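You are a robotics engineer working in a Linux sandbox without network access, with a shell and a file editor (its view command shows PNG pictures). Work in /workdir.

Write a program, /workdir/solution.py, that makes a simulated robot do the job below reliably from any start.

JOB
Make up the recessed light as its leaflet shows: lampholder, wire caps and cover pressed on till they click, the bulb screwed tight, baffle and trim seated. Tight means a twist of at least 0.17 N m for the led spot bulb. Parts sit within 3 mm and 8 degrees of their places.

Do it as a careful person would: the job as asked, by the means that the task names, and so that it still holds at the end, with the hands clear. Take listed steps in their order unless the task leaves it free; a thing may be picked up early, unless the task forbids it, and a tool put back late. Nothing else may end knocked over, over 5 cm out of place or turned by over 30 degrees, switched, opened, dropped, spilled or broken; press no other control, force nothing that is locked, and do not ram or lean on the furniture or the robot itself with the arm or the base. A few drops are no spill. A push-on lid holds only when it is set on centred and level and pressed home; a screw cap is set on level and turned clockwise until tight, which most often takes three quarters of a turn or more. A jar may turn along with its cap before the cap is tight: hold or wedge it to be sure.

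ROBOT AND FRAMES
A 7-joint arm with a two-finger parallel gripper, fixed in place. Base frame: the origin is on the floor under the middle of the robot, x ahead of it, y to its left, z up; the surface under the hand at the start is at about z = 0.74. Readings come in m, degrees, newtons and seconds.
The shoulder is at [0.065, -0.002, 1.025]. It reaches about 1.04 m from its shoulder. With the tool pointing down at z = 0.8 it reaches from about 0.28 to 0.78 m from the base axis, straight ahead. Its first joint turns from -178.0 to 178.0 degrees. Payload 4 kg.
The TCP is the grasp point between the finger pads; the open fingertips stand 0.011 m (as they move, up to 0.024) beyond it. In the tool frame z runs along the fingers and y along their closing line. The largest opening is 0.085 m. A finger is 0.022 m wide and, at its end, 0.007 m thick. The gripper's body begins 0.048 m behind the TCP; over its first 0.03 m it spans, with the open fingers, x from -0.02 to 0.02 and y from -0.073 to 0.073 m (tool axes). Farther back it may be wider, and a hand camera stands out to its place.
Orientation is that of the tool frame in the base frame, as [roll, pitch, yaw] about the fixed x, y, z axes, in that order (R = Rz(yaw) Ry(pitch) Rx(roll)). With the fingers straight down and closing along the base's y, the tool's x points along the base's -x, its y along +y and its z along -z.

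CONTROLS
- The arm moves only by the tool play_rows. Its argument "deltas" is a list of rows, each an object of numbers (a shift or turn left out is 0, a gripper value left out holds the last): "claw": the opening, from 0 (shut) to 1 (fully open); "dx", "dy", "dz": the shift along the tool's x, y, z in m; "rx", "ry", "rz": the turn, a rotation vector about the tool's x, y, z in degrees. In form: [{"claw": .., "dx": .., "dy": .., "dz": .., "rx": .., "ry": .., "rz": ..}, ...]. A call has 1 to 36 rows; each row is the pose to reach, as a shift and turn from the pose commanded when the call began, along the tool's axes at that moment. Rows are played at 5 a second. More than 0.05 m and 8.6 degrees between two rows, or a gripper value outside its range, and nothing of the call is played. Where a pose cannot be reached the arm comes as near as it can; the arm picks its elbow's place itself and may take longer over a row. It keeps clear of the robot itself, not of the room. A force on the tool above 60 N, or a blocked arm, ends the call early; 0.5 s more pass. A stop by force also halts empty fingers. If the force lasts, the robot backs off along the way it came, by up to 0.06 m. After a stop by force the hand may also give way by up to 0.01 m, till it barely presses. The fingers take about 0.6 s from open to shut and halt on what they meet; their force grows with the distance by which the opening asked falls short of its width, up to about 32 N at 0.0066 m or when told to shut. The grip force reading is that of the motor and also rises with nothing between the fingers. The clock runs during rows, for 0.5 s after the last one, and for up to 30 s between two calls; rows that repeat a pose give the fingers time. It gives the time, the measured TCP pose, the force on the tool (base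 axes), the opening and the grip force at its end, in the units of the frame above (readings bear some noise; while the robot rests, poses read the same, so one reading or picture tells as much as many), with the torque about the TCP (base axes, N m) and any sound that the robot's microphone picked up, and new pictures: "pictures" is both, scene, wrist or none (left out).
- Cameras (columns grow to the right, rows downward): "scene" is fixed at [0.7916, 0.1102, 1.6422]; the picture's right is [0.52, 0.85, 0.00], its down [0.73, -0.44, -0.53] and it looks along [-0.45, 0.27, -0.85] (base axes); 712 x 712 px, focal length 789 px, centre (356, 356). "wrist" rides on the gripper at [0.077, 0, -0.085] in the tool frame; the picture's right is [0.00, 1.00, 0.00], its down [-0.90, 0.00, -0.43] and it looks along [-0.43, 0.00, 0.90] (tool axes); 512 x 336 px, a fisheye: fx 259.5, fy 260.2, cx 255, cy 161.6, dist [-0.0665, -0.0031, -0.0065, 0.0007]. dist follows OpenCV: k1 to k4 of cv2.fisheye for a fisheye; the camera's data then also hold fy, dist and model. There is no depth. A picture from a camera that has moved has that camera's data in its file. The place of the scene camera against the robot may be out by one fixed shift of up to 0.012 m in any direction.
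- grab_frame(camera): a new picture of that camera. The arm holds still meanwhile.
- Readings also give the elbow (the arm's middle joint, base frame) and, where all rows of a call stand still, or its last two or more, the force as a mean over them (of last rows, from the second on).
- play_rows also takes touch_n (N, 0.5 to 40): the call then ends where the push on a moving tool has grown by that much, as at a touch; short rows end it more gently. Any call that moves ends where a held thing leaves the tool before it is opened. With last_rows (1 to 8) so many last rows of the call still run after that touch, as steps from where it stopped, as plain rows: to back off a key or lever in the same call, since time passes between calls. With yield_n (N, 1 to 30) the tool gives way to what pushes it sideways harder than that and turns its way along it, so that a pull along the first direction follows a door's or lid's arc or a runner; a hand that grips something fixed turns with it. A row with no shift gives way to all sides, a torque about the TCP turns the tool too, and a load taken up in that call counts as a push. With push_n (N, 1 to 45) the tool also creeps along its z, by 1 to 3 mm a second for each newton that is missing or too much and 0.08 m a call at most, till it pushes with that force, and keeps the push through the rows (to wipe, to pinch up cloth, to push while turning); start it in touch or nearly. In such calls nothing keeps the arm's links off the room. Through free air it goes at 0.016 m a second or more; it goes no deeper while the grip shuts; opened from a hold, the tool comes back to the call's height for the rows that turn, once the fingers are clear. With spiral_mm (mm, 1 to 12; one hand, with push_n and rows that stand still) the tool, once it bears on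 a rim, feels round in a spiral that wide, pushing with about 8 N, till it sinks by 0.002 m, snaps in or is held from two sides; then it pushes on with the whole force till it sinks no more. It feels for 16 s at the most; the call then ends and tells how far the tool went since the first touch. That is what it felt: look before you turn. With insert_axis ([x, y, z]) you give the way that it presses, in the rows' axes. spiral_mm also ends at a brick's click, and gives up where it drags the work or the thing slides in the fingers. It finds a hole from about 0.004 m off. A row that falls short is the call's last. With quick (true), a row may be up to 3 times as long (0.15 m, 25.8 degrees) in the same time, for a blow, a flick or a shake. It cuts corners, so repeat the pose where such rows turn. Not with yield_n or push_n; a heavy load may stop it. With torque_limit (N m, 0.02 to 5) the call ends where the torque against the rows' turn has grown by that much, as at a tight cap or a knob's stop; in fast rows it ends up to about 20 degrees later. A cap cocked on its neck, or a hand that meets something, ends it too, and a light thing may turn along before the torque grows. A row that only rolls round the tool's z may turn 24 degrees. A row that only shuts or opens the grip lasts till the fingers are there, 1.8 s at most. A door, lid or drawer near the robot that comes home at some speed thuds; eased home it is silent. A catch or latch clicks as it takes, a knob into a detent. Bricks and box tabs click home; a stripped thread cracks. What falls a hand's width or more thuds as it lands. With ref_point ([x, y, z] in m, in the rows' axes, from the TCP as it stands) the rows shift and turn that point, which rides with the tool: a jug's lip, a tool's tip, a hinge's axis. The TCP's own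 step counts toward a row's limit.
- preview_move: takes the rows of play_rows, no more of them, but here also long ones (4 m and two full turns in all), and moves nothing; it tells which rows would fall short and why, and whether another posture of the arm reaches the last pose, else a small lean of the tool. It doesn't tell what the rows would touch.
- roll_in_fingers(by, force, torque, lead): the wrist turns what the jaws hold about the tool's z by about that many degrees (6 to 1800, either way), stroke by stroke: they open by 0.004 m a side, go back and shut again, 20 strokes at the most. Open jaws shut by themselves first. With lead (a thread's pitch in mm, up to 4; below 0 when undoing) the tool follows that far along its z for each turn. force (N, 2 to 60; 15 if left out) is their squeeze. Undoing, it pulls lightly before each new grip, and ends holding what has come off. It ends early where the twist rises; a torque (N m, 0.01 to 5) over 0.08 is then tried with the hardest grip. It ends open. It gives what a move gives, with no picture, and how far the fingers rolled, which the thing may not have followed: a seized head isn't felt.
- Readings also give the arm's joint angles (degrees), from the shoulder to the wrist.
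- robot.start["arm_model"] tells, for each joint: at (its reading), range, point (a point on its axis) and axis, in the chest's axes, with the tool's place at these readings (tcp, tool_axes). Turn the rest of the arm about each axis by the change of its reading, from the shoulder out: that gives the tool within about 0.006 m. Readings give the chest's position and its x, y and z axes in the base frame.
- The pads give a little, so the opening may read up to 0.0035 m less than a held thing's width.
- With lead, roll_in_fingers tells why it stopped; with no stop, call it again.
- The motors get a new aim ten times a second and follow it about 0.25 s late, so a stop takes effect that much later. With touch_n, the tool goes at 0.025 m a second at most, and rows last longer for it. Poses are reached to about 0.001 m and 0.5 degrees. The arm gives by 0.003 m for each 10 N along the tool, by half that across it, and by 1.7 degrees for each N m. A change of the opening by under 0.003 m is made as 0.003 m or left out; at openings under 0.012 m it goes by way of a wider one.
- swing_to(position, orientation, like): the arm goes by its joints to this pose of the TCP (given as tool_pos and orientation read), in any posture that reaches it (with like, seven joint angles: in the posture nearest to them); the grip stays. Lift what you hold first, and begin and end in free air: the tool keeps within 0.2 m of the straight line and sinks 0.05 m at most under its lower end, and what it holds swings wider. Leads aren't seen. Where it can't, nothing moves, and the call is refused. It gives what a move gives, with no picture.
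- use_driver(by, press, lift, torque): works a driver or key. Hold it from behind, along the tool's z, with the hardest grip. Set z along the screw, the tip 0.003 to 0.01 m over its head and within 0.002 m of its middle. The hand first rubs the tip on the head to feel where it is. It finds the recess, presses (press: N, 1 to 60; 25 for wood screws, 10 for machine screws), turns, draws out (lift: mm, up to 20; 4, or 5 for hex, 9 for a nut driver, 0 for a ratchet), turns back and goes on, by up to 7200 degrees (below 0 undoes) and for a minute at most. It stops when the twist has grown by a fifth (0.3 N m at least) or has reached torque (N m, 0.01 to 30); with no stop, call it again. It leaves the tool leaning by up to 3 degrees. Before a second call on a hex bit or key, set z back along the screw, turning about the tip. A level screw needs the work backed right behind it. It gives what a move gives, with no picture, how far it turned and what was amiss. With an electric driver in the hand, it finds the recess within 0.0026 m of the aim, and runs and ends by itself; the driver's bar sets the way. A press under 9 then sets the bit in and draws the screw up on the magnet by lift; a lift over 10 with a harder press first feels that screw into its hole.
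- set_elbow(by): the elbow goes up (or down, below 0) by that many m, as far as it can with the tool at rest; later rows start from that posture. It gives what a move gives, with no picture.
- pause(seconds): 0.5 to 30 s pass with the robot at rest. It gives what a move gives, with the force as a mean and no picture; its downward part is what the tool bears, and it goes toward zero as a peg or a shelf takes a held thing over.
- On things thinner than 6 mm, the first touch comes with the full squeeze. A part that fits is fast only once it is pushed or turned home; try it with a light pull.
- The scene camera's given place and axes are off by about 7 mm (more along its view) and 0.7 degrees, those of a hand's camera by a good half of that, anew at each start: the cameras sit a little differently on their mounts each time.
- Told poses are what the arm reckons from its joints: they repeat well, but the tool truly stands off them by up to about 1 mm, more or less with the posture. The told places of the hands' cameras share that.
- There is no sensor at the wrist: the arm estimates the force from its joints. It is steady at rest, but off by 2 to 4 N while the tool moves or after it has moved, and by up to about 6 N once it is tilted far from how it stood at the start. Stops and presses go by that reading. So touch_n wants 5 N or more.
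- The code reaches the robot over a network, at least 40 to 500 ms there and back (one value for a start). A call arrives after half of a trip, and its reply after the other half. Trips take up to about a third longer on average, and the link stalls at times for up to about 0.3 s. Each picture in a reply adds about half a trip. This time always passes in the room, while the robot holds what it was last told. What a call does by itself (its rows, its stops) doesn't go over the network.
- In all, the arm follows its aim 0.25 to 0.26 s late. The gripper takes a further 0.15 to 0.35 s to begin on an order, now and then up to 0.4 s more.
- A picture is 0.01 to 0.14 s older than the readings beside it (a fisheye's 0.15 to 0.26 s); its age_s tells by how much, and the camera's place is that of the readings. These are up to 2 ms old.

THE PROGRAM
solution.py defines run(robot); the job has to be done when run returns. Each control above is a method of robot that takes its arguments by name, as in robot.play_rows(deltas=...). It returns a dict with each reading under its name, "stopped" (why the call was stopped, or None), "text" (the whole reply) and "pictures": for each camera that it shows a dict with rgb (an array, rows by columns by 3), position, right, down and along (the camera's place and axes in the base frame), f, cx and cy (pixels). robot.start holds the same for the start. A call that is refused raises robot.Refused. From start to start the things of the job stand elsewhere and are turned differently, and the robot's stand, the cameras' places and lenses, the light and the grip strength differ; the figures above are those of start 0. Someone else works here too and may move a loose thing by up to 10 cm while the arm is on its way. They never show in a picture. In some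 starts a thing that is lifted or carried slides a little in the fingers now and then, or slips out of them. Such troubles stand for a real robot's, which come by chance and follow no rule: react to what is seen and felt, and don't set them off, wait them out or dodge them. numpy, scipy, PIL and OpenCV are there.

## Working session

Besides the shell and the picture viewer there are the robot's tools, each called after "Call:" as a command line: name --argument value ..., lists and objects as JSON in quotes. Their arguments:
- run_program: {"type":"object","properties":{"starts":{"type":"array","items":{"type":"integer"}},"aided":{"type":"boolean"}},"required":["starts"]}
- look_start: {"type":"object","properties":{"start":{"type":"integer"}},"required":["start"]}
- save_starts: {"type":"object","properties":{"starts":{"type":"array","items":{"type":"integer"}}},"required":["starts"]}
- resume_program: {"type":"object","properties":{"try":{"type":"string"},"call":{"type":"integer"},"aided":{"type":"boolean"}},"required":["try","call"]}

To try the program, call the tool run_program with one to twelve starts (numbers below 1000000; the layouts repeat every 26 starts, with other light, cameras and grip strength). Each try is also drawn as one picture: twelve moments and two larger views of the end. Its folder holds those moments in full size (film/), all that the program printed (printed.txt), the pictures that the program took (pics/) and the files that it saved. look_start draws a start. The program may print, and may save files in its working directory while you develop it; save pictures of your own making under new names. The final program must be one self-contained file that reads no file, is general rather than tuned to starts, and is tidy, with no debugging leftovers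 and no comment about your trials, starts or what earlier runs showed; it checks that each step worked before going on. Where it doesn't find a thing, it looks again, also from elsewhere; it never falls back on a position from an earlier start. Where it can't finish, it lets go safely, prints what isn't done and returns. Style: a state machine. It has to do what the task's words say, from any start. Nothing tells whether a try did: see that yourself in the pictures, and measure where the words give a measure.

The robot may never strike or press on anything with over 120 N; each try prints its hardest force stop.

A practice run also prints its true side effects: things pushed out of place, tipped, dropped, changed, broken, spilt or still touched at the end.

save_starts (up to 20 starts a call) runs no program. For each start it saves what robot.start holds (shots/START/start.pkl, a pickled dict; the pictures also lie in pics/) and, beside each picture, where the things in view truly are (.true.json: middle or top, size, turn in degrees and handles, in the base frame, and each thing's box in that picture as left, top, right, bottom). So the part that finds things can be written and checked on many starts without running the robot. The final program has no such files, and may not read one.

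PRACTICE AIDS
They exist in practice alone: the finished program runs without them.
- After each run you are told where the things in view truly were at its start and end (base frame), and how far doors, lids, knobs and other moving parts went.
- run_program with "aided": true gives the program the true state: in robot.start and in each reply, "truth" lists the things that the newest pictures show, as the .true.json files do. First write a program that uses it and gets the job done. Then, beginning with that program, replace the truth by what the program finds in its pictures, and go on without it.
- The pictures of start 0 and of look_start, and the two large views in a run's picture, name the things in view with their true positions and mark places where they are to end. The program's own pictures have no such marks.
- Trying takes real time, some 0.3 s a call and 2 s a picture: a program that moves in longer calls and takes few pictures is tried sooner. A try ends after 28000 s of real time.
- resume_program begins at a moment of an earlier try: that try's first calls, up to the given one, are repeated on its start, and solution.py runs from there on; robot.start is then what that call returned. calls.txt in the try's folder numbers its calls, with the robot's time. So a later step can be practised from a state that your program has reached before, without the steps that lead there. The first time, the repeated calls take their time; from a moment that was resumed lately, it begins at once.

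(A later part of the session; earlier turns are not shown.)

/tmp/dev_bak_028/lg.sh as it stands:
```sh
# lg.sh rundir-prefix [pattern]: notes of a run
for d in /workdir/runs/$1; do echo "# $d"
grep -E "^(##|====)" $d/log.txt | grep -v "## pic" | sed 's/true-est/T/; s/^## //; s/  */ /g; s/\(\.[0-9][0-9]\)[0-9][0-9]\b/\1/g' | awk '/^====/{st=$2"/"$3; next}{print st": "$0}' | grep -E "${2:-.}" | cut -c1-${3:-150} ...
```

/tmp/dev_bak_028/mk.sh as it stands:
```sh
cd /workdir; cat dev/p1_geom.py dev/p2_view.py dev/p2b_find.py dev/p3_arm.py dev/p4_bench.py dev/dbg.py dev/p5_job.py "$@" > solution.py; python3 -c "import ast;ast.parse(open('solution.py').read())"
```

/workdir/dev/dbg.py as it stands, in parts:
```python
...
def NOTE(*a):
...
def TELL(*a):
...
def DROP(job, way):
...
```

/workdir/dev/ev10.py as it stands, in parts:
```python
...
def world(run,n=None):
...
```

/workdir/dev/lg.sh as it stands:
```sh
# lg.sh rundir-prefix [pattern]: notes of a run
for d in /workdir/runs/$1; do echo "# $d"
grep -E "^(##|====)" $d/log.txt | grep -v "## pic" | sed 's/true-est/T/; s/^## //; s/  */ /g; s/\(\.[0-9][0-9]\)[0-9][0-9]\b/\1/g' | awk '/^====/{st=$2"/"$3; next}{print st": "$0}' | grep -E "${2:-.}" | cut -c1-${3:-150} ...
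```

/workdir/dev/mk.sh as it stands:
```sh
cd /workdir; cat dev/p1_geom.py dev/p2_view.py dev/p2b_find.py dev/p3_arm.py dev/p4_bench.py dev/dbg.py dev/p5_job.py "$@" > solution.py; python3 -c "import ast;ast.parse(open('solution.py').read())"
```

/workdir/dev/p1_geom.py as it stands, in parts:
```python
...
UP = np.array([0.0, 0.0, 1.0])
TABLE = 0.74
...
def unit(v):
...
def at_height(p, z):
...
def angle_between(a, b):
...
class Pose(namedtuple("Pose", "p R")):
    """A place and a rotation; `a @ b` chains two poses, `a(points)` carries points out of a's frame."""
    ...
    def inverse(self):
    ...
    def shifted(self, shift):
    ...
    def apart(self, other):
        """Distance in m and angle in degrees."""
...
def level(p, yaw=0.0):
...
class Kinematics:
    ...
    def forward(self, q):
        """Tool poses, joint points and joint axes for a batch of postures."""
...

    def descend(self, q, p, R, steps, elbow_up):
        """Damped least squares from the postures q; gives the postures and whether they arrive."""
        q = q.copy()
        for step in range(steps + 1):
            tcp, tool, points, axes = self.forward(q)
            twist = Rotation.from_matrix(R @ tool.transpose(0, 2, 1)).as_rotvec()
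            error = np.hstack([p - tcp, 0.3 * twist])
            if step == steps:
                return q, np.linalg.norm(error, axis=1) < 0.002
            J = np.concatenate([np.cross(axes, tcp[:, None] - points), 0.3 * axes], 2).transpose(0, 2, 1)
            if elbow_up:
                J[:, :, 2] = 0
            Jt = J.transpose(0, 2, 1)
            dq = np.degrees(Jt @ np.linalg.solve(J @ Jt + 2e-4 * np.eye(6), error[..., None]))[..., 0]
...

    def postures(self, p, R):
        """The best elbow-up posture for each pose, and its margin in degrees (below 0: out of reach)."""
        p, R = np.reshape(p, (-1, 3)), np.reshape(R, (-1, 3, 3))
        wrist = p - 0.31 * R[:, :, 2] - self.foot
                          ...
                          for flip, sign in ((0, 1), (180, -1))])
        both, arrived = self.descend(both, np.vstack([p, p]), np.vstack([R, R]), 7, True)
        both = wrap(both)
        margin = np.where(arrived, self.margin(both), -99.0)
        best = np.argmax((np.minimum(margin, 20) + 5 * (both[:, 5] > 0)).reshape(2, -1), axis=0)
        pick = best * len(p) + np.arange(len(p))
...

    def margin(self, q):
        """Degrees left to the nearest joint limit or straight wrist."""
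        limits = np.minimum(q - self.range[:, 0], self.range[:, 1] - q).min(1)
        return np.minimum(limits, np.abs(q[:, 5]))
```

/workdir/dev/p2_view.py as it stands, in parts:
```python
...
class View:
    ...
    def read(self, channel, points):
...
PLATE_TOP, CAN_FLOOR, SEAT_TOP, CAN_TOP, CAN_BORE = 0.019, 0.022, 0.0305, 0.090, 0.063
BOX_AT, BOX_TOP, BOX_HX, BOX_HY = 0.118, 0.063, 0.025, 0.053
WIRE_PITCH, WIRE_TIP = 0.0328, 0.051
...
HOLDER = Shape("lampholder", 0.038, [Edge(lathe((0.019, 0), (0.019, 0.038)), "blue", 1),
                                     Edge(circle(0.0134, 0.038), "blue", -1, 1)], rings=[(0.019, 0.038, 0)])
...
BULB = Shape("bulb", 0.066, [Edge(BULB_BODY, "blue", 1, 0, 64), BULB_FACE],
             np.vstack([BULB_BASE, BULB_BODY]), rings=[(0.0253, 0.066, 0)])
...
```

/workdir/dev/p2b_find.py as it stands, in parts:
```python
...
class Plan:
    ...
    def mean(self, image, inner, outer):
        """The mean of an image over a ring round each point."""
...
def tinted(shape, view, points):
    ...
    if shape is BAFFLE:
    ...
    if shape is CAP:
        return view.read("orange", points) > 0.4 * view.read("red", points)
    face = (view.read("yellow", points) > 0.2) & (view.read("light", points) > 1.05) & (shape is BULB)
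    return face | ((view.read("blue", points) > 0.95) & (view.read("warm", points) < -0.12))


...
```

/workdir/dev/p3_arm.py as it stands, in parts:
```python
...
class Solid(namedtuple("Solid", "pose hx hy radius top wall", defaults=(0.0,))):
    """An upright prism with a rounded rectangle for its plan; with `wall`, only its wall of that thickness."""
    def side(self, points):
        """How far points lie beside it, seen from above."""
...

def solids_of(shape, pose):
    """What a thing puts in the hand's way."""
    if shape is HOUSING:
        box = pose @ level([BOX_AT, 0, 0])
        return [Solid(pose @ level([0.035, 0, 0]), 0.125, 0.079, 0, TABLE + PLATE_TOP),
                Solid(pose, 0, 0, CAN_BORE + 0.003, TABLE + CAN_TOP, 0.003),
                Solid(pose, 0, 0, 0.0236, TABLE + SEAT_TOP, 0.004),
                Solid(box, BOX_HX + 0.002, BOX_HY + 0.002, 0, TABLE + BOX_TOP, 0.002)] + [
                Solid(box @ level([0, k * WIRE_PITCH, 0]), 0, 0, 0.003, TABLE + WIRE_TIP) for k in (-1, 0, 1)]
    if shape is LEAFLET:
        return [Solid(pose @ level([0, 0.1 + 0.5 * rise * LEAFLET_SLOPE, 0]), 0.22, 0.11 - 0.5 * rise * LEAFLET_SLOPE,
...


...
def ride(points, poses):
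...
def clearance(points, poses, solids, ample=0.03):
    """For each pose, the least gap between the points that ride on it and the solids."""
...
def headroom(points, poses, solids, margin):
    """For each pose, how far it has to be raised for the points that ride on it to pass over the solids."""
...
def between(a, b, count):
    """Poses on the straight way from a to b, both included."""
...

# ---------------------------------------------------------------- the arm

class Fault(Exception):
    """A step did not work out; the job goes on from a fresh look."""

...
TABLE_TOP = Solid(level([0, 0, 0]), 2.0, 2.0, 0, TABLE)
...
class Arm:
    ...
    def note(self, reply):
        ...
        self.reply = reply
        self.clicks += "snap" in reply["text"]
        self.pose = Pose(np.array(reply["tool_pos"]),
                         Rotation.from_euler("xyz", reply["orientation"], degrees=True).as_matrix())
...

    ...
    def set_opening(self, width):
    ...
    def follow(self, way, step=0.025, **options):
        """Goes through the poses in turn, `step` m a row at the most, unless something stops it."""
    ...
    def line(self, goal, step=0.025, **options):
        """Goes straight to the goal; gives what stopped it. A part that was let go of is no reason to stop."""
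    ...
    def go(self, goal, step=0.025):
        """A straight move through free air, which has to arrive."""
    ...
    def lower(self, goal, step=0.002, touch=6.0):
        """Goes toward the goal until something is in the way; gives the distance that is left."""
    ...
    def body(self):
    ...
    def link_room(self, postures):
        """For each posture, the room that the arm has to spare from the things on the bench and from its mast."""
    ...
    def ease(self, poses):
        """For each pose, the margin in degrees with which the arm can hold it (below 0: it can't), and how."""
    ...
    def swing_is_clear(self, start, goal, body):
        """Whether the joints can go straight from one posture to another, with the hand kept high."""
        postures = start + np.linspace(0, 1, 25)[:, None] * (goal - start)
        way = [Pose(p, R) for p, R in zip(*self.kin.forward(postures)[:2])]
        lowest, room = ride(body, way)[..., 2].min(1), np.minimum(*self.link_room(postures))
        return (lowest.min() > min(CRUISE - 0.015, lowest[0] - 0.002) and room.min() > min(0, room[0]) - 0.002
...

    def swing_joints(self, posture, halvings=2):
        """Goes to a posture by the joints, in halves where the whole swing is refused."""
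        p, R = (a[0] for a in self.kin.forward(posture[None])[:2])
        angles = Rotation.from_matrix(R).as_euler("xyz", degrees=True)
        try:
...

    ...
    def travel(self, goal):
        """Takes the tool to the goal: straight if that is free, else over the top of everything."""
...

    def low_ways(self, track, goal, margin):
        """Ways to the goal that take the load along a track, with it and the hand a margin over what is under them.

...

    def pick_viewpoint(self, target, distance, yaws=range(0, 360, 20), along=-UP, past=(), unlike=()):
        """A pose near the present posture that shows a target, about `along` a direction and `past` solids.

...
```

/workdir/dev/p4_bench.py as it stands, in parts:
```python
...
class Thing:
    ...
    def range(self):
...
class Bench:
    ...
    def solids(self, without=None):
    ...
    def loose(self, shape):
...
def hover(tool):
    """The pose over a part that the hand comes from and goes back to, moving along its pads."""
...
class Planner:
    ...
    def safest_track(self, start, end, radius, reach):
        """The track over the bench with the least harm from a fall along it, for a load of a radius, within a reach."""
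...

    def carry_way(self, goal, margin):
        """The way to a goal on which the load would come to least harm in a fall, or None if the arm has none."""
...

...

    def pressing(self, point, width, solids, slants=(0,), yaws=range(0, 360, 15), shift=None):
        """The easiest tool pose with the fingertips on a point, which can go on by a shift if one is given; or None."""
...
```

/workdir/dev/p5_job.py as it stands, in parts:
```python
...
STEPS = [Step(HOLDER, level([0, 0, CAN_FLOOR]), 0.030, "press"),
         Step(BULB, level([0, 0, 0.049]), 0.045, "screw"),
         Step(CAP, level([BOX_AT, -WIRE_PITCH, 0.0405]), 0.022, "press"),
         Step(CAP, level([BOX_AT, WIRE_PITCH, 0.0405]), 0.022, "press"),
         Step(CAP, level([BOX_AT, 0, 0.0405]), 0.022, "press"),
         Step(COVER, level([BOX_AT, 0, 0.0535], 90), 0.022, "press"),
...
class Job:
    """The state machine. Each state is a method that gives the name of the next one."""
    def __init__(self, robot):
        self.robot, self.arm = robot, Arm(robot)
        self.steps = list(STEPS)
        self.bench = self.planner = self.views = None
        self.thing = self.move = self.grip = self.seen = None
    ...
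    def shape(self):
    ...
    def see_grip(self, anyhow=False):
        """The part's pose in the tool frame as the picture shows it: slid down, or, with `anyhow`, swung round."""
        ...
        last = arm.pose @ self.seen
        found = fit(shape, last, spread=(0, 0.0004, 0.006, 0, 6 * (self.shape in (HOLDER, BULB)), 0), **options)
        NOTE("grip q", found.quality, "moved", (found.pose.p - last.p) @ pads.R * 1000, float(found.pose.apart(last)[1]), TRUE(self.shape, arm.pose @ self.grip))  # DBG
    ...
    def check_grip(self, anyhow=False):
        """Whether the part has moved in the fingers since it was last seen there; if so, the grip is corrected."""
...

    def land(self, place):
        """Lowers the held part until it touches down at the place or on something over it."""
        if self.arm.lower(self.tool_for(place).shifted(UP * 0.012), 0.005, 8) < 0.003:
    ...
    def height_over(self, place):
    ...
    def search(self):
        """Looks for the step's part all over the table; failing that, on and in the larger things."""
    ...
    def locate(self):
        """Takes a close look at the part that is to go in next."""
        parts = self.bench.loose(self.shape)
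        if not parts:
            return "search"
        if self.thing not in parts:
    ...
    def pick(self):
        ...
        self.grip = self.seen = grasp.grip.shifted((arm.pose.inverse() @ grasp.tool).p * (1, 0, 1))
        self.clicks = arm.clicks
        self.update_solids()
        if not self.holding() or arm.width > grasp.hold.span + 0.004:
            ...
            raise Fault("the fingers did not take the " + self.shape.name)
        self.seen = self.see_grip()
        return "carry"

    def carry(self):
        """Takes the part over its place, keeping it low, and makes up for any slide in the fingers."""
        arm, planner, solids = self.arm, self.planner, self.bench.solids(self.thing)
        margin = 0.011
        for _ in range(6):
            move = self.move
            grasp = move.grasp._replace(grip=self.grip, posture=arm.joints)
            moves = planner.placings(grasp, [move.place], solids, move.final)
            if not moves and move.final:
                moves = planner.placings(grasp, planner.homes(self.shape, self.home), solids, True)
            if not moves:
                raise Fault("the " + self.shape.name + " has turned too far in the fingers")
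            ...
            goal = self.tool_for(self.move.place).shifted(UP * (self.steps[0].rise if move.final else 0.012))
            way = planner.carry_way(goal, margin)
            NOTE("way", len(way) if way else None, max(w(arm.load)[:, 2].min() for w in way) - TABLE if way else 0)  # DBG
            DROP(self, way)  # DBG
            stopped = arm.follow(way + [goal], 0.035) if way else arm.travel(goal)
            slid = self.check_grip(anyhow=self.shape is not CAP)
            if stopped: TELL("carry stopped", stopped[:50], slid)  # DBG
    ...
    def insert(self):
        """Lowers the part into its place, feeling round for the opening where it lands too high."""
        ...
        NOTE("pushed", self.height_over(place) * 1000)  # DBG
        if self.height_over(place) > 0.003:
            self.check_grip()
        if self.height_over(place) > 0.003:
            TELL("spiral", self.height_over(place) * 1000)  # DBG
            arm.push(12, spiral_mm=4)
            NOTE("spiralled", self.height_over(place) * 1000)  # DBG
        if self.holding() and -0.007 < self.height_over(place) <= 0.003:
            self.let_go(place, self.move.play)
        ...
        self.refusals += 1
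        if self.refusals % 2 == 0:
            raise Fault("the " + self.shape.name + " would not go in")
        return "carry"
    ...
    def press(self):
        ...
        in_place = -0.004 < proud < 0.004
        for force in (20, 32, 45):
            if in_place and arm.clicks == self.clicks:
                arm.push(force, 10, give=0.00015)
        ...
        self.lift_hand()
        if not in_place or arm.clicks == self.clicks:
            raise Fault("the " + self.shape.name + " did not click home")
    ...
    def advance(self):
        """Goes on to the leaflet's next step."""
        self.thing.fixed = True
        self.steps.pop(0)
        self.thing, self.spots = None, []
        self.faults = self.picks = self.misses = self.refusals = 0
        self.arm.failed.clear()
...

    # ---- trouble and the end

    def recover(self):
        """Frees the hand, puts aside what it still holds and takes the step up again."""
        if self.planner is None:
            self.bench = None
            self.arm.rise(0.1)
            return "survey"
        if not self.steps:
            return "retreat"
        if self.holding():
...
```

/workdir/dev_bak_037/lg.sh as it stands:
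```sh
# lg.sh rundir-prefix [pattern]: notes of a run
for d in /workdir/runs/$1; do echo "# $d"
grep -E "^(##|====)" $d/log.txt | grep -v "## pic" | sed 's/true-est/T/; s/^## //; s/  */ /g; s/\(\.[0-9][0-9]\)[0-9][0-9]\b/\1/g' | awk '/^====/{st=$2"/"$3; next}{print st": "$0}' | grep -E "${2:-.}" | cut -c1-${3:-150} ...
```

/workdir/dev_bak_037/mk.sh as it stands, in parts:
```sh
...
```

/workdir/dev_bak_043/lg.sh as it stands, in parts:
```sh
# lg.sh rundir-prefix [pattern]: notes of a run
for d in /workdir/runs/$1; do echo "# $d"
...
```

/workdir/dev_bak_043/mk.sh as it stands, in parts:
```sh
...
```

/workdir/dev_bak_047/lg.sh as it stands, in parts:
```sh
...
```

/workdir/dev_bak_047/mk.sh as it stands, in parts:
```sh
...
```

View /tmp/m.png

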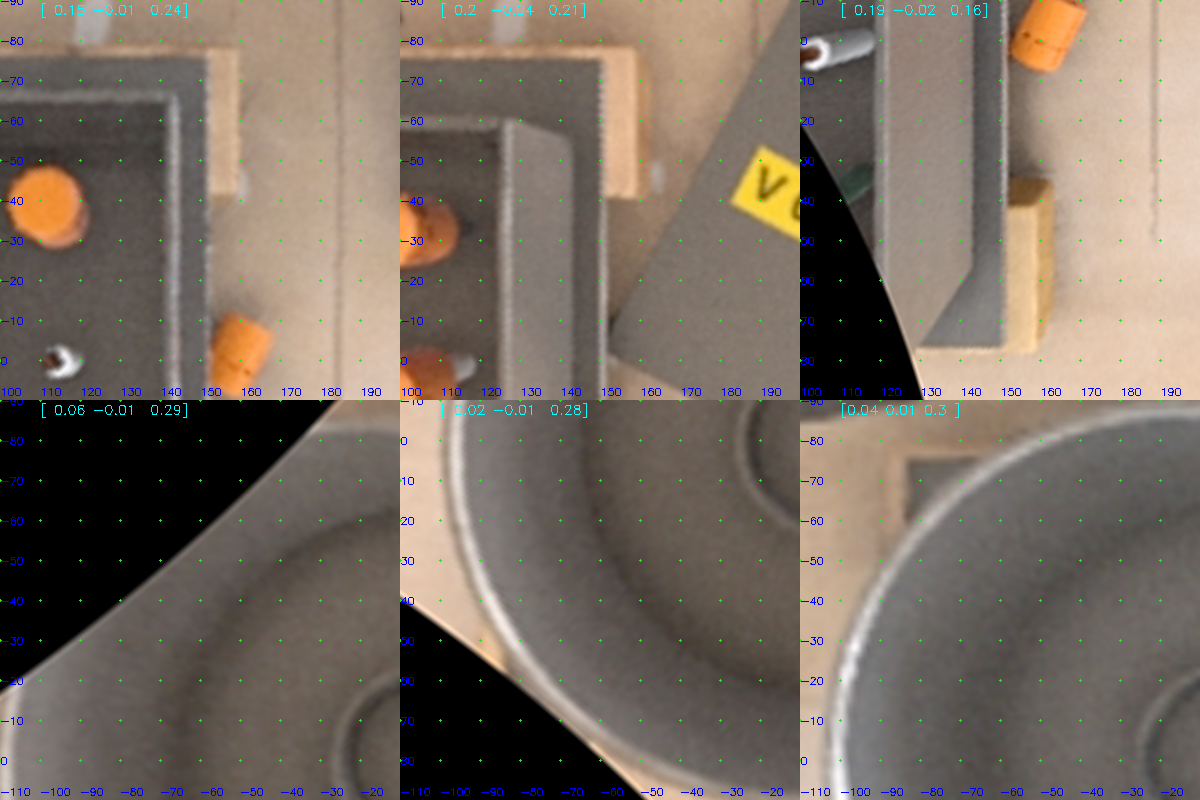

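```bash
cd /workdir; cat > /tmp/edlib.py <<'EOF'
def sub(f, a, b):
    p = f"/workdir/dev/{f}.py"; s = open(p).read()
    assert s.count(a) == 1, (f, s.count(a), a[:70])
    open(p, "w").write(s.replace(a, b))
EOF
cat > /tmp/ed.py <<'EOF'
exec(open('/tmp/edlib.py').read())
# kinematics
sub("p1_geom", '''    def descend(self, q, p, R, steps, elbow_up):
        """Damped least squares from the postures q; gives the postures and whether they arrive."""
        q = q.copy()
        for step in range(steps + 1):
            tcp, tool, points, axes = self.forward(q)
            twist = Rotation.from_matrix(R @ tool.transpose(0, 2, 1)).as_rotvec()
            error = np.hstack([p - tcp, 0.3 * twist])
            if step == steps:
                return q, np.linalg.norm(error, axis=1) < 0.002
            J = np.concatenate([np.cross(axes, tcp[:, None] - points), 0.3 * axes], 2).transpose(0, 2, 1)
            if elbow_up:
                J[:, :, 2] = 0
''', '''    def descend(self, q, p, R, steps, still, weight):
        """Damped least squares from the postures q, with some joints kept still and a weight on the attitude.

        Gives the postures and whether they arrive."""
        q = q.copy()
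        for step in range(steps + 1):
            tcp, tool, points, axes = self.forward(q)
            twist = Rotation.from_matrix(R @ tool.transpose(0, 2, 1)).as_rotvec()
            error = np.hstack([p - tcp, weight * twist])
            if step == steps:
                return q, np.linalg.norm(error, axis=1) < 0.002
            J = np.concatenate([np.cross(axes, tcp[:, None] - points), weight * axes], 2).transpose(0, 2, 1)
            J[:, :, still] = 0
''')
sub("p1_geom", "np.vstack([R, R]), 7, True)", "np.vstack([R, R]), 7, [2], 0.3)")
sub("p1_geom", '''        margin = np.where(arrived, self.margin(both), -99.0)
''', '''        margin = np.where(arrived, np.minimum(self.margin(both), np.abs(both[:, 5])), -99.0)
''')
sub("p1_geom", '''        """The best elbow-up posture for each pose, and its margin in degrees (below 0: out of reach)."""
''', '''        """The best elbow-up posture for each pose, and its degrees off a limit or a straight wrist (below 0: none)."""
''')
sub("p1_geom", '''        """Degrees left to the nearest joint limit or straight wrist."""
        limits = np.minimum(q - self.range[:, 0], self.range[:, 1] - q).min(1)
        return np.minimum(limits, np.abs(q[:, 5]))
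''', '''        """Degrees left to the nearest joint limit."""
        return np.minimum(q - self.range[:, 0], self.range[:, 1] - q).min(1)

    def poses(self, q):
        return [Pose(p, R) for p, R in zip(*self.forward(np.atleast_2d(q))[:2])]
''')

# plate and battens
sub("p3_arm", '''        return [Solid(pose @ level([0.035, 0, 0]), 0.125, 0.079, 0, TABLE + PLATE_TOP),
                Solid(pose, 0, 0, CAN_BORE + 0.003, TABLE + CAN_TOP, 0.003),
                Solid(pose, 0, 0, 0.0236, TABLE + SEAT_TOP, 0.004),
                Solid(box, BOX_HX + 0.002, BOX_HY + 0.002, 0, TABLE + BOX_TOP, 0.002)] + [
                Solid(box @ level([0, k * WIRE_PITCH, 0]), 0, 0, 0.003, TABLE + WIRE_TIP) for k in (-1, 0, 1)]
''', '''        battens = [Solid(pose @ level([0.034, y, 0]), 0.1255, 0.019, 0, TABLE + PLATE_TOP) for y in (-0.06, 0.06)]
        wires = [Solid(box @ level([0, k * WIRE_PITCH, 0]), 0, 0, 0.003, TABLE + WIRE_TIP) for k in (-1, 0, 1)]
        return [plate_of(pose), *battens, *wires,
                Solid(pose, 0, 0, CAN_BORE + 0.003, TABLE + CAN_TOP, 0.003),
                Solid(pose, 0, 0, 0.0236, TABLE + SEAT_TOP, 0.004),
                Solid(box, BOX_HX + 0.002, BOX_HY + 0.002, 0, TABLE + BOX_TOP, 0.002)]
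''')
sub("p3_arm", '''def solids_of(shape, pose):
''', '''def plate_of(housing):
    """The housing's plate. It rests on two battens, so that flat parts can reach under its ends."""
    return Solid(housing @ level([0.034, 0, 0]), 0.118, 0.076, 0, TABLE + PLATE_TOP)


def solids_of(shape, pose):
''')
sub("p3_arm", '''        self.clicks += "snap" in reply["text"]
''', '''        self.clicks += ("snap" in reply["text"]) - ("pop" in reply["text"])
''')
sub("p3_arm", '''        postures = start + np.linspace(0, 1, 25)[:, None] * (goal - start)
        way = [Pose(p, R) for p, R in zip(*self.kin.forward(postures)[:2])]
''', '''        postures = np.linspace(start, goal, 25)
        way = self.kin.poses(postures)
''')
sub("p3_arm", '''        p, R = (a[0] for a in self.kin.forward(posture[None])[:2])
''', '''        p, R = self.kin.poses(posture)[0]
''')
s = open('/workdir/dev/p3_arm.py').read()
a, b = s.index("    def low_ways("), s.index("    def pick_viewpoint(")
s = s[:a] + '''    def held_low(self, places, turns, goal, margin):
        """A way to the goal with the load over the places, and it and the hand a margin over what is under them."""
        way = [Pose(at_height(p - R @ self.load.mean(0), TABLE - 0.05), R) for p, R in zip(places, turns)]
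        rise = headroom(self.body(), way, self.solids + [TABLE_TOP], margin)
        rise[[0, -1]] = np.maximum(rise[[0, -1]], np.array([self.pose.p[2], goal.p[2]]) - way[0].p[2])
        steps_apart = np.abs(np.arange(len(way)) - np.arange(len(way))[:, None])
        rise = (rise - 0.03 * np.maximum(steps_apart - 1, 0)).max(1)
        return [pose.shifted(UP * k) for pose, k in zip(way, rise)]

    def low_ways(self, track, goal, margin):
        """Two low ways along a track: one turns the tool the shortest way round, the other as the joints would."""
        places, postures = spaced(track, *self.ease([self.pose, goal])[1], 0.018, 6.5)
        for poses in (between(self.pose, goal, len(places)), self.kin.poses(postures)):
            yield self.held_low(places, [pose.R for pose in poses], goal, margin)

    def low_swing(self, track, goal, margin):
        """Postures for a low way along a track on which the wrist's joints turn evenly, or None if there is no room."""
        places, postures = spaced(track, self.joints, self.ease([goal])[1][0], 0.05, 25)
        for _ in range(4):
            turns = self.kin.forward(postures)[1]
            way = self.held_low(places, turns, goal, margin + 0.014)
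            postures = self.kin.descend(postures, np.array([pose.p for pose in way]), turns, 4, [2, 4, 5, 6], 0.0)[0]
        fine = np.vstack(np.linspace(postures[:-1], postures[1:], 5))
        room = min(self.kin.margin(fine).min() - 2, np.min(self.link_room(fine)) + 0.01,
                   clearance(self.body(), self.kin.poses(fine), self.solids + [TABLE_TOP]).min() - margin)
        return postures if room > 0 else None

''' + s[b:]
s = s.replace('''

# ---------------------------------------------------------------- the arm
''', '''

def spaced(track, first, last, step, turn_step):
    """As many places along a track as postures from the first to the last, evenly spread in small enough steps."""
    along = np.r_[0, np.cumsum(np.linalg.norm(np.diff(track[:, :2], axis=0), axis=1) + 1e-6)]
    count = 2 + int(max(along[-1] / step, np.abs(last - first).max() / turn_step))
    places = np.column_stack([np.interp(np.linspace(0, along[-1], count), along, c) for c in track.T])
    return places, np.linspace(first, last, count)


# ---------------------------------------------------------------- the arm
''')
open('/workdir/dev/p3_arm.py', 'w').write(s)

s = open('/workdir/dev/p4_bench.py').read()
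a, b = s.index("    def carry_way("), s.index("    def pressing(")
s = s[:a] + '''    def tracks(self, goal, margin):
        """Tracks for the load to a goal: straight, bowed to either side, and the safest ones."""
        arm, middle = self.arm, self.arm.load.mean(0)
        start, end = arm.pose(middle), goal(middle)
        radius = np.linalg.norm((arm.load - middle) @ goal.R[:2].T, axis=1).max() + margin + 0.01
        share, length = np.linspace(0, 1, 20)[:, None], np.linalg.norm(end - start)
        aside = np.sin(np.pi * share) * np.cross(UP, unit(at_height(end - start, 0)))
        bowed = [start + share * (end - start) + bow * aside
                 for bow in (0, -0.08, 0.08, -0.16, 0.16) if abs(bow) <= length]
        return bowed + [self.safest_track(start, end, radius, reach) for reach in (0.76, 0.7, 0.64) if length > 0.05]

    def risk(self, way):
        """The harm that a fall would do to the load, summed along a way."""
        loads = ride(self.arm.load, [self.arm.pose] + way)
        lowest = np.column_stack([loads[..., :2].mean(1), loads[..., 2].min(1)])
        harm = self.bench.harm(lowest)
        return (harm[1:] + harm[:-1]) @ np.maximum(np.linalg.norm(np.diff(lowest, axis=0), axis=1), 0.018)

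    def carry_way(self, goal, margin):
        """The way to a goal with the least risk that the arm can follow in rows, or None."""
        ways = [way for track in self.tracks(goal, margin) for way in self.arm.low_ways(track, goal, margin)]
        return next(filter(self.arm.can_follow, sorted(ways, key=lambda way: self.risk(way + [goal]))), None)

    def carry_swing(self, goal, margin):
        """The postures on the way to a goal by the joints with the least risk; none if there is no such way."""
        swings = [self.arm.low_swing(track, goal, margin) for track in self.tracks(goal, margin)]
        return min((swing for swing in swings if swing is not None), default=[],
                   key=lambda swing: self.risk(self.arm.kin.poses(swing) + [goal]))

''' + s[b:]
open('/workdir/dev/p4_bench.py', 'w').write(s)

sub("p2b_find", '''        return view.read("orange", points) > 0.4 * view.read("red", points)
''', '''        red = view.read("red", points)
        return (view.read("orange", points) > 0.4 * red) & (view.read("yellow", points) < 0.48 * red)
''')

# job
sub("p5_job", '''        self.steps = list(STEPS)
''', '''        self.steps, self.done = list(STEPS), []
''')
sub("p5_job", "0, 6 * (self.shape in (HOLDER, BULB)), 0)", "0, 6 * (self.shape is HOLDER), 0)")
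sub("p5_job", '''        self.clicks = arm.clicks
''', '')
sub("p5_job", '''        self.seen = self.see_grip()
        return "carry"
''', '''        self.seen = self.see_grip()
        return "draw_out"

    def draw_out(self):
        """Draws a part that reaches under the housing's plate out along the table, before it is lifted."""
        arm, plate = self.arm, plate_of(self.bench.housing)
        load = arm.pose(arm.load)
        gap = plate.side(load).min()
        if gap < 0.002 and load[:, 2].min() < TABLE + 0.008:
            outward = plate.pose.R[:, 0] * np.sign(plate.pose.inverse()(load.mean(0))[0])
            TELL("draw out", gap)  # DBG
            arm.go(arm.pose.shifted(outward * (0.008 - gap) + UP * 0.0015), 0.005)
        return "carry"
''')
sub("p5_job", '''            way = planner.carry_way(goal, margin)
            NOTE("way", len(way) if way else None, max(w(arm.load)[:, 2].min() for w in way) - TABLE if way else 0)  # DBG
            DROP(self, way)  # DBG
            stopped = arm.follow(way + [goal], 0.035) if way else arm.travel(goal)
''', '''            stopped = self.convey(goal, margin)
''')
sub("p5_job", '''    def land(self, place):
''', '''    def convey(self, goal, margin):
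        """Takes the load to a goal: low in rows, low by the joints, or else over the top. Gives what stopped it."""
        arm = self.arm
        way = self.planner.carry_way(goal, margin)
        NOTE("way", len(way) if way else None, max(w(arm.load)[:, 2].min() for w in way) - TABLE if way else 0)  # DBG
        DROP(self, way)  # DBG
        if way:
            return arm.follow(way + [goal], 0.035)
        postures = self.planner.carry_swing(goal, margin)
        NOTE("low swing", len(postures), np.array([w(arm.load)[:, 2].min() - TABLE for w in arm.kin.poses(postures)]) if len(postures) else 0)  # DBG
        if len(postures):
            arm.go(Pose(at_height(arm.pose.p, arm.kin.poses(postures)[0].p[2]), arm.pose.R))
            all(map(arm.swing_joints, postures[1:]))
        return arm.travel(goal)

    def land(self, place):
''')
sub("p5_job", '''        if self.height_over(place) > 0.003:
            self.check_grip()
        if self.height_over(place) > 0.003:
''', '''        home, entered = (0.0045, 0.007) if self.shape is BULB else (0.003, 0.003)
        if self.height_over(place) > home:
            self.check_grip()
        if self.height_over(place) > home:
''')
sub("p5_job", "-0.007 < self.height_over(place) <= 0.003:", "-0.007 < self.height_over(place) <= entered:")
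sub("p5_job", '''        if self.refusals % 2 == 0:
''', '''        if self.refusals % 2 == 0 or arm.clicks < self.clicks:
''')
sub("p5_job", '''        parts = self.bench.loose(self.shape)
        if not parts:
''', '''        if self.done and self.arm.clicks < self.clicks:
            return "go_back"
        parts = self.bench.loose(self.shape)
        if not parts:
''')
sub("p5_job", '''        self.thing.fixed = True
        self.steps.pop(0)
        self.thing, self.spots = None, []
''', '''        self.thing.fixed = True
        self.done.append((self.steps.pop(0), self.thing))
        self.thing, self.spots, self.clicks = None, [], self.arm.clicks
''')
sub("p5_job", '''    # ---- trouble and the end

''', '''    # ---- trouble and the end

    def go_back(self):
        """Takes up the last step again, since its part was heard to pop loose."""
        step, self.thing = self.done.pop()
        self.steps.insert(0, step)
        self.thing.fixed, self.clicks = False, self.arm.clicks
        return "locate"

''')
sub("p5_job", '''        for force in (20, 32, 45):
            if in_place and arm.clicks == self.clicks:''', '''        for force in (20, 32, 45):
            if in_place and arm.clicks <= self.clicks:''')
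sub("p5_job", "if not in_place or arm.clicks == self.clicks:", "if not in_place or arm.clicks <= self.clicks:")
EOF
python3 /tmp/ed.py && sh dev/mk.sh
cat > dev/ev13.py <<'EOF'
# low swings for logged "way None" cases
import sys; sys.path.insert(0,'/workdir/dev')
from ev10 import *
import re
def parse(l):
    g=lambda k:np.array([float(x) for x in re.search(k+r': \[([^]]*)\]',l).group(1).split()])
    return Pose(g(r'\| p'),Rotation.from_euler('xyz',g(r'\| o'),degrees=True).as_matrix()),g('q'),float(re.search(r'width: (\S+)',l).group(1))
for dd in sorted(glob.glob('/workdir/runs/'+sys.argv[1])):
    L=open(dd+'/log.txt').read().split('\n')
    for i,l in enumerate(L):
        if l.startswith('## pic'): pic=int(l.split()[2][1:4])
        if l.startswith('t:'): last=l
        if l.startswith('## way None'):
            j=i+1
            while not L[j].startswith(('## pic','## !!','====')): j+=1
            e=[x for x in L[i:j] if x.startswith('t:')]
            if not e or 'stopped' in e[-1]: continue
            d,H,B,th,a,pl=world(os.path.basename(dd),pic)
            if d['grip'] is None: continue
            a.pose,a.joints,a.width=parse(last); goal=parse(e[-1])[0]
            a.solids=B.solids(th); a.load=Pose(*d['grip'])(th.shape.hull)
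            t0=time.process_time(); q=pl.carry_swing(goal,0.011); t0=time.process_time()-t0
            P=a.kin.poses(q) if len(q) else []
            print(dd[-12:],th.shape.name[-4:],'t%.1f'%t0,len(q),'h',[int((w(a.load)[:,2].min()-TABLE)*1000) for w in P],'tilt %.0f'%max([angle_between(w.axis,-UP) for w in P]+[0]),'end %.3f %.0f'%P[-1].apart(goal) if P else '', 'start %.3f %.0f'%P[0].apart(a.pose) if P else '')
EOF
python3 dev/ev13.py '04[358]_*'; python3 dev/ev11.py 048_start189
```

```text
043_start140  cap t0.0 5 h [49, 46, 49, 51, 59] tilt 60 end 0.048 4 start 0.050 5
043_start140  cap t0.1 0 h [] tilt 0  
043_start142  cap t0.0 9 h [30, 39, 38, 40, 40, 41, 41, 36, 32] tilt 50 end 0.021 1 start 0.031 3
043_start144  cap t0.0 5 h [56, 53, 25, 24, 32] tilt 48 end 0.020 1 start 0.056 4
043_start147  cap t0.4 6 h [38, 34, 32, 29, 27, 29] tilt 49 end 0.018 1 start 0.040 5
045_start168 bulb t0.5 9 h [105, 119, 147, 178, 210, 244, 278, 309, 310] tilt 60 end 0.000 0 start 0.109 12
045_start168 bulb t0.3 4 h [320, 319, 288, 257] tilt 60 end 0.243 22 start 0.000 0
045_start168  cap t0.1 11 h [27, 27, 26, 25, 25, 24, 25, 25, 26, 27, 26] tilt 47 end 0.016 1 start 0.027 4
045_start171 bulb t0.5 6 h [100, 119, 116, 114, 115, 115] tilt 36 end 0.022 2 start 0.116 23
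045_start171  cap t0.1 10 h [39, 44, 46, 46, 48, 48, 49, 34, 29, 30] tilt 44 end 0.019 1 start 0.042 13
045_start172  cap t0.1 10 h [27, 28, 27, 26, 26, 26, 27, 26, 27, 26] tilt 46 end 0.015 1 start 0.028 4
045_start172  cap t0.2 4 h [45, 44, 45, 42] tilt 44 end 0.031 3 start 0.047 11
045_start173  cap t0.4 6 h [41, 37, 32, 32, 27, 29] tilt 45 end 0.018 1 start 0.041 5
045_start176  cap t0.0 6 h [24, 33, 31, 26, 25, 35] tilt 51 end 0.024 1 start 0.026 6
048_start181 bulb t0.1 5 h [93, 90, 84, 91, 93] tilt 64 end 0.000 0 start 0.000 0
048_start184 over t0.2 5 h [91, 90, 88, 101, 99] tilt 51 end 0.037 3 start 0.008 1
048_start185 bulb t0.5 8 h [53, 83, 91, 95, 104, 119, 114, 115] tilt 55 end 0.022 2 start 0.053 6
048_start186  cap t0.0 8 h [30, 61, 63, 64, 58, 43, 41, 37] tilt 61 end 0.026 1 start 0.030 2
048_start187  cap t0.1 11 h [44, 43, 26, 25, 25, 24, 25, 25, 25, 26, 26] tilt 48 end 0.015 1 start 0.044 6
048_start187 over t0.4 8 h [36, 34, 29, 29, 62, 75, 108, 112] tilt 43 end 0.038 3 start 0.038 1
048_start189  cap t0.1 11 h [74, 74, 72, 63, 41, 24, 25, 28, 33, 35, 36] tilt 50 end 0.024 2 start 0.074 5
048_start189  cap t0.0 5 h [37, 35, 34, 38, 40] tilt 29 end 0.029 3 start 0.039 8
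048_start190 bulb t0.1 7 h [95, 92, 85, 85, 85, 92, 94] tilt 67 end 0.000 0 start 0.000 0
048_start190  cap t0.2 0 h [] tilt 0  
048_start191 bulb t0.0 4 h [93, 92, 92, 92] tilt 48 end 0.000 0 start 0.000 0
048_start189 wire cap  rescue 87/96>[0.23 0.02] t4 plan 23/180>[0.22 0.04] t1 plan 6/102>[0.23 0.03] t2 plan 0/30>[0.12 0.  ] t0
```

```bash
cd /workdir; cat > /tmp/pop.py <<'EOF'
STEPS[:] = STEPS[:2]
_adv = Job.advance; _did = []
def advance(self):
    thing = self.thing; first = self.shape is HOLDER and not _did
    nxt = _adv(self)
    if first:
        _did.append(1); arm = self.arm
        tool = self.planner.pressing(self.bench.housing(UP * 0.041), 0.05, self.bench.solids(thing))
        arm.travel(hover(tool)); arm.set_opening(0.052); arm.lower(tool, 0.005, 8); arm.set_opening(0.0)
        arm.line(tool.shifted(UP * 0.014), 0.002); TELL("pulled", arm.clicks, arm.reply["text"][-80:])
        arm.line(tool.shifted(UP * 0.003), 0.002); arm.set_opening(0.052); arm.line(hover(tool))
    return nxt
Job.advance = advance
EOF
sh dev/mk.sh /tmp/pop.py
```

```text
(no output)
```

Call:
run_program --starts '[185,187,188,190,191,162]' --aided true

```text
start 185: the program ran to its end; ended at 299 s after 103 calls; force stops 0; side effects: none; picture: runs/049_start185/film.png
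truly, at the start (base frame, m): light baffle middle [0.208, 0.541, 0.758], turned 178.0 degrees; light trim ring middle [0.314, 0.719, 0.749], turned -52.0 degrees; porcelain lampholder middle [0.522, 0.336, 0.759], turned -89.0 degrees; led spot bulb middle [0.438, 0.268, 0.76], turned 32.0 degrees; push-on wire cap middle [0.671, 0.336, 0.747], turned 25.0 degrees; push-on wire cap middle [0.379, 0.351, 0.747], turned 154.0 degrees; push-on wire cap middle [0.492, 0.219, 0.747], turned -88.0 degrees; splice cover middle [0.755, 0.435, 0.745], turned -76.0 degrees
truly, at the end (base frame, m): light baffle middle [0.208, 0.541, 0.758], turned 178.0 degrees; light trim ring middle [0.314, 0.719, 0.749], turned -52.0 degrees; porcelain lampholder middle [0.41, 0.537, 0.781], turned -60.0 degrees; led spot bulb middle [0.41, 0.537, 0.812], turned -93.0 degrees; push-on wire cap middle [0.671, 0.336, 0.747], turned 25.0 degrees; push-on wire cap middle [0.379, 0.351, 0.747], turned 154.0 degrees; push-on wire cap middle [0.492, 0.219, 0.747], turned -88.0 degrees; splice cover middle [0.755, 0.435, 0.745], turned -76.0 degrees; recessed light leaflet middle [0.586, 0.793, 0.873], turned -41.0 degrees
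lampholder/advance t93: pulled 0 0249]
chest axes: [[1.0, 0.0, 0.0], [0.0, 1.0, 0.0], [0.0, 0.0, 1.0]]
heard: pop
The light is made up.

start 187: the program ran to its end; ended at 332 s after 106 calls; force stops 0; side effects: none; picture: runs/049_start187/film.png
truly, at the start (base frame, m): light baffle middle [0.184, 0.524, 0.758], turned 89.0 degrees; light trim ring middle [0.297, 0.7, 0.749], turned 142.0 degrees; porcelain lampholder middle [0.58, 0.477, 0.759], turned -11.0 degrees; led spot bulb middle [0.629, 0.089, 0.755], turned -42.0 degrees; push-on wire cap middle [0.481, 0.257, 0.747], turned -103.0 degrees; push-on wire cap middle [0.325, 0.335, 0.747], turned 145.0 degrees; push-on wire cap middle [0.423, 0.293, 0.747], turned -64.0 degrees; splice cover middle [0.778, 0.396, 0.745], turned 167.0 degrees
truly, at the end (base frame, m): light baffle middle [0.184, 0.524, 0.758], turned 89.0 degrees; light trim ring middle [0.297, 0.7, 0.749], turned 142.0 degrees; porcelain lampholder middle [0.41, 0.467, 0.781], turned 31.0 degrees; led spot bulb middle [0.41, 0.467, 0.812], turned -56.0 degrees; push-on wire cap middle [0.481, 0.257, 0.747], turned -103.0 degrees; push-on wire cap middle [0.325, 0.335, 0.747], turned 145.0 degrees; push-on wire cap middle [0.423, 0.293, 0.747], turned -64.0 degrees; splice cover middle [0.778, 0.396, 0.745], turned 167.0 degrees; recessed light leaflet middle [0.611, 0.675, 0.873], turned -46.0 degrees
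lampholder/advance t100: pulled 0 0248]
chest axes: [[1.0, 0.0, 0.0], [0.0, 1.0, 0.0], [0.0, 0.0, 1.0]]
heard: pop
bulb/insert t183: spiral 12.5234
The light is made up.

start 188: the program ran to its end; ended at 311 s after 106 calls; force stops 0; side effects: none; picture: runs/049_start188/film.png
truly, at the start (base frame, m): light baffle middle [0.32, 0.488, 0.758], turned 178.0 degrees; light trim ring middle [0.554, 0.627, 0.749], turned -166.0 degrees; porcelain lampholder middle [0.569, 0.266, 0.759], turned -13.0 degrees; led spot bulb middle [0.284, 0.029, 0.76], turned 85.0 degrees; push-on wire cap middle [0.404, 0.204, 0.747], turned 41.0 degrees; push-on wire cap middle [0.283, 0.346, 0.747], turned -7.0 degrees; push-on wire cap middle [0.561, 0.371, 0.747], turned -59.0 degrees; splice cover middle [0.501, 0.094, 0.745], turned -28.0 degrees
truly, at the end (base frame, m): light baffle middle [0.32, 0.488, 0.758], turned 178.0 degrees; light trim ring middle [0.554, 0.627, 0.749], turned -166.0 degrees; porcelain lampholder middle [0.47, 0.39, 0.781], turned 17.0 degrees; led spot bulb middle [0.47, 0.39, 0.812], turned -148.0 degrees; push-on wire cap middle [0.404, 0.204, 0.747], turned 41.0 degrees; push-on wire cap middle [0.283, 0.346, 0.747], turned -7.0 degrees; push-on wire cap middle [0.561, 0.371, 0.747], turned -59.0 degrees; splice cover middle [0.501, 0.094, 0.745], turned -28.0 degrees; recessed light leaflet middle [0.771, 0.413, 0.873], turned -93.0 degrees
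lampholder/advance t94: pulled 0 0248]
chest axes: [[1.0, 0.0, 0.0], [0.0, 1.0, 0.0], [0.0, 0.0, 1.0]]
heard: pop
The light is made up.

start 190: the program ran to its end; ended at 330 s after 105 calls; force stops 0; side effects: none; picture: runs/049_start190/film.png
truly, at the start (base frame, m): light baffle middle [0.079, 0.568, 0.758], turned -114.0 degrees; light trim ring middle [0.215, 0.732, 0.749], turned -59.0 degrees; porcelain lampholder middle [0.543, 0.211, 0.759], turned 155.0 degrees; led spot bulb middle [0.287, 0.383, 0.76], turned -72.0 degrees; push-on wire cap middle [0.527, 0.447, 0.747], turned -155.0 degrees; push-on wire cap middle [0.351, 0.265, 0.747], turned -160.0 degrees; push-on wire cap middle [0.409, 0.258, 0.747], turned 174.0 degrees; splice cover middle [0.488, 0.337, 0.745], turned -2.0 degrees
truly, at the end (base frame, m): light baffle middle [0.079, 0.568, 0.758], turned -114.0 degrees; light trim ring middle [0.215, 0.732, 0.749], turned -59.0 degrees; porcelain lampholder middle [0.339, 0.537, 0.781], turned -129.0 degrees; led spot bulb middle [0.339, 0.537, 0.812], turned -90.0 degrees; push-on wire cap middle [0.527, 0.447, 0.747], turned -155.0 degrees; push-on wire cap middle [0.351, 0.265, 0.747], turned -160.0 degrees; push-on wire cap middle [0.409, 0.258, 0.747], turned 174.0 degrees; splice cover middle [0.488, 0.337, 0.745], turned -2.0 degrees; recessed light leaflet middle [0.53, 0.762, 0.873], turned -49.0 degrees
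lampholder/advance t105: pulled 0 0248]
chest axes: [[1.0, 0.0, 0.0], [0.0, 1.0, 0.0], [0.0, 0.0, 1.0]]
heard: pop
The light is made up.

start 191: the program ran to its end; ended at 336 s after 102 calls; force stops 0; side effects: none; picture: runs/049_start191/film.png
truly, at the start (base frame, m): light baffle middle [0.081, 0.595, 0.758], turned 157.0 degrees; light trim ring middle [0.232, 0.762, 0.749], turned -43.0 degrees; porcelain lampholder middle [0.552, 0.228, 0.759], turned -16.0 degrees; led spot bulb middle [0.187, 0.513, 0.76], turned 121.0 degrees; push-on wire cap middle [0.266, 0.348, 0.747], turned -165.0 degrees; push-on wire cap middle [0.539, 0.461, 0.747], turned 28.0 degrees; push-on wire cap middle [0.465, 0.542, 0.747], turned -43.0 degrees; splice cover middle [0.425, 0.282, 0.745], turned 143.0 degrees
truly, at the end (base frame, m): light baffle middle [0.081, 0.595, 0.758], turned 157.0 degrees; light trim ring middle [0.232, 0.762, 0.749], turned -43.0 degrees; porcelain lampholder middle [0.34, 0.537, 0.781], turned 61.0 degrees; led spot bulb middle [0.34, 0.537, 0.812], turned -102.0 degrees; push-on wire cap middle [0.266, 0.348, 0.747], turned -165.0 degrees; push-on wire cap middle [0.539, 0.461, 0.747], turned 28.0 degrees; push-on wire cap middle [0.465, 0.542, 0.747], turned -43.0 degrees; splice cover middle [0.425, 0.282, 0.745], turned 143.0 degrees; recessed light leaflet middle [0.608, 0.711, 0.873], turned -52.0 degrees
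lampholder/advance t114: pulled 0 0248]
chest axes: [[1.0, 0.0, 0.0], [0.0, 1.0, 0.0], [0.0, 0.0, 1.0]]
heard: pop
The light is made up.

start 162: the program ran to its end; ended at 346 s after 115 calls; force stops 0; side effects: none; picture: runs/049_start162/film.png
truly, at the start (base frame, m): light baffle middle [0.32, 0.488, 0.758], turned 178.0 degrees; light trim ring middle [0.554, 0.627, 0.749], turned -166.0 degrees; porcelain lampholder middle [0.569, 0.266, 0.759], turned -13.0 degrees; led spot bulb middle [0.284, 0.029, 0.76], turned 85.0 degrees; push-on wire cap middle [0.404, 0.204, 0.747], turned 41.0 degrees; push-on wire cap middle [0.283, 0.346, 0.747], turned -7.0 degrees; push-on wire cap middle [0.561, 0.371, 0.747], turned -59.0 degrees; splice cover middle [0.501, 0.094, 0.745], turned -28.0 degrees
truly, at the end (base frame, m): light baffle middle [0.32, 0.488, 0.758], turned 178.0 degrees; light trim ring middle [0.554, 0.627, 0.749], turned -166.0 degrees; porcelain lampholder middle [0.47, 0.39, 0.781], turned 1.0 degrees; led spot bulb middle [0.47, 0.39, 0.812], turned -145.0 degrees; push-on wire cap middle [0.404, 0.204, 0.747], turned 41.0 degrees; push-on wire cap middle [0.283, 0.346, 0.747], turned -7.0 degrees; push-on wire cap middle [0.561, 0.371, 0.747], turned -59.0 degrees; splice cover middle [0.501, 0.094, 0.745], turned -28.0 degrees; recessed light leaflet middle [0.771, 0.413, 0.873], turned -93.0 degrees
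lampholder/advance t109: pulled 0 0249]
chest axes: [[1.0, 0.0, 0.0], [0.0, 1.0, 0.0], [0.0, 0.0, 1.0]]
heard: pop
The light is made up.
```

```bash
cd /workdir; sh dev/lg.sh "049_start187" "^bulb" 220; sh dev/lg.sh "049*" "^bulb/(carry|insert)" 130; grep -h "pressed" -B1 runs/048_start18[01346]/log.txt | grep "^t:" | sed 's/.*force: \[\([^]]*\)\].*/\1/' | awk '{printf "%.0f/%.0f ", sqrt($1*$1+$2*$2), $3}'
```

```text
# /workdir/runs/049_start187
bulb/measure: located [0.66 0.07 0.75] 0.73 T [-1.3 0.6 -6. ] tilt 63/74.0 dyaw 156
bulb/measure: measured 0.81 0.92 sense T [-1.4 0.7 -6. ] tilt 63/74.0 dyaw 156
bulb/plan: move True 11.15 6.00 tool [0.60 0.09 0.77] [ 0.32 -0.10 -0.93] w 0.05 0.00 0.00 to [0.41 0.46 0.789 ] [0. 0. 1.]
bulb/pick: pre q 0.67 [-0.74 -0.39 0. ] T [-0.7 0.8 -6. ] tilt 63/74.0 dyaw 157
bulb/pick: grip q 0.52 moved [-0. -0.25 10.94] 0.00 T [-1.3 0.9 -6. ] tilt 63/73.9 dyaw 156
bulb/carry: way 34 0.10
bulb/carry: grip q 0.55 moved [ 0. -0.19 -2.048 ] 0.00 T [-4.1 2.6 -0.9] tilt 11/0.2 dyaw -12
bulb/carry: swung q 0.82 0.00 0.25
bulb/carry: swung q 0.79 0.00 2.78
bulb/carry: slid 2.1 mm 0.0 deg T [-4.3 2.5 -2.9] tilt 11/0.2 dyaw -12
bulb/carry: way 2 0.09
bulb/carry: grip q 0.57 moved [ 0. -0.10 0.04] 0.00 T [-3.8 3.5 -3.1] tilt 10/0.3 dyaw -11
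bulb/carry: swung q 0.85 0.00 11.44
bulb/carry: swung q 0.85 0.00 11.80
bulb/insert: landed 12.47
bulb/insert: pushed 12.52
bulb/insert: grip q 0.38 moved [ 0. -0.05 0.30] 0.00 T [-4.4 4.2 -2.5] tilt 11/0.4 dyaw -12
bulb/insert: !! spiral 12.52
bulb/insert: spiralled 6.01
bulb/screw: proud -0.50 0
# /workdir/runs/049_start162
bulb/carry: way 33 0.10
bulb/carry: grip q 0.84 moved [-0. 0.28 0.40] 0.00 T [-2.7 0.1 -1.6] tilt 1/0.2 dyaw 33
bulb/insert: landed 2.45
bulb/insert: pushed 2.47
# /workdir/runs/049_start185
bulb/carry: way 29 0.10
bulb/carry: grip q 0.63 moved [-0. -1.077 -0.50] 0.00 T [ 0. 0.7 -1.2] tilt 0/0.2 dyaw 12
bulb/carry: swung q 0.61 0.00 1.90
bulb/carry: swung q 0.61 0.01 27.77
bulb/insert: landed 1.50
bulb/insert: pushed 1.51
# /workdir/runs/049_start187
bulb/carry: way 34 0.10
bulb/carry: grip q 0.55 moved [ 0. -0.19 -2.048 ] 0.00 T [-4.1 2.6 -0.9] tilt 11/0.2 dyaw -12
bulb/carry: swung q 0.82 0.00 0.25
bulb/carry: swung q 0.79 0.00 2.78
bulb/carry: slid 2.1 mm 0.0 deg T [-4.3 2.5 -2.9] tilt 11/0.2 dyaw -12
bulb/carry: way 2 0.09
bulb/carry: grip q 0.57 moved [ 0. -0.10 0.04] 0.00 T [-3.8 3.5 -3.1] tilt 10/0.3 dyaw -11
bulb/carry: swung q 0.85 0.00 11.44
bulb/carry: swung q 0.85 0.00 11.80
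bulb/insert: landed 12.47
bulb/insert: pushed 12.52
bulb/insert: grip q 0.38 moved [ 0. -0.05 0.30] 0.00 T [-4.4 4.2 -2.5] tilt 11/0.4 dyaw -12
bulb/insert: !! spiral 12.52
bulb/insert: spiralled 6.01
# /workdir/runs/049_start188
bulb/carry: way 33 0.10
bulb/carry: grip q 0.89 moved [ 0. -0.01 0.20] 0.00 T [-0. 0.2 -1.2] tilt 1/0.2 dyaw 31
bulb/insert: landed 2.39
bulb/insert: pushed 2.39
# /workdir/runs/049_start190
bulb/carry: way 22 0.10
bulb/carry: grip q 0.66 moved [ 0. 0.31 -0.26] 0.00 T [-0. -1.5 -0.1] tilt 1/0.4 dyaw -0
bulb/carry: swung q 0.72 0.00 1.04
bulb/carry: swung q 0.72 0.00 2.22
bulb/insert: landed 1.17
bulb/insert: pushed 1.07
# /workdir/runs/049_start191
bulb/carry: way 22 0.10
bulb/carry: grip q 0.57 moved [-0. 0.47 0.17] 0.00 T [-0.8 -1. 0.1] tilt 1/0.1 dyaw 2
bulb/carry: swung q 0.63 0.00 9.16
bulb/carry: swung q 0.61 0.00 3.29
bulb/insert: landed 0.82
bulb/insert: pushed 0.83
6/20 5/21 6/21 5/20 10/33 6/19 2/18 6/19 6/19 6/20 9/32 8/21 5/20 7/20 8/20 8/32 7/20 9/33 7/19 6/20 7/19 9/20 8/21 8/20 6/20 8/32 8/20 10/32 6/20 6/20 10/33 
```

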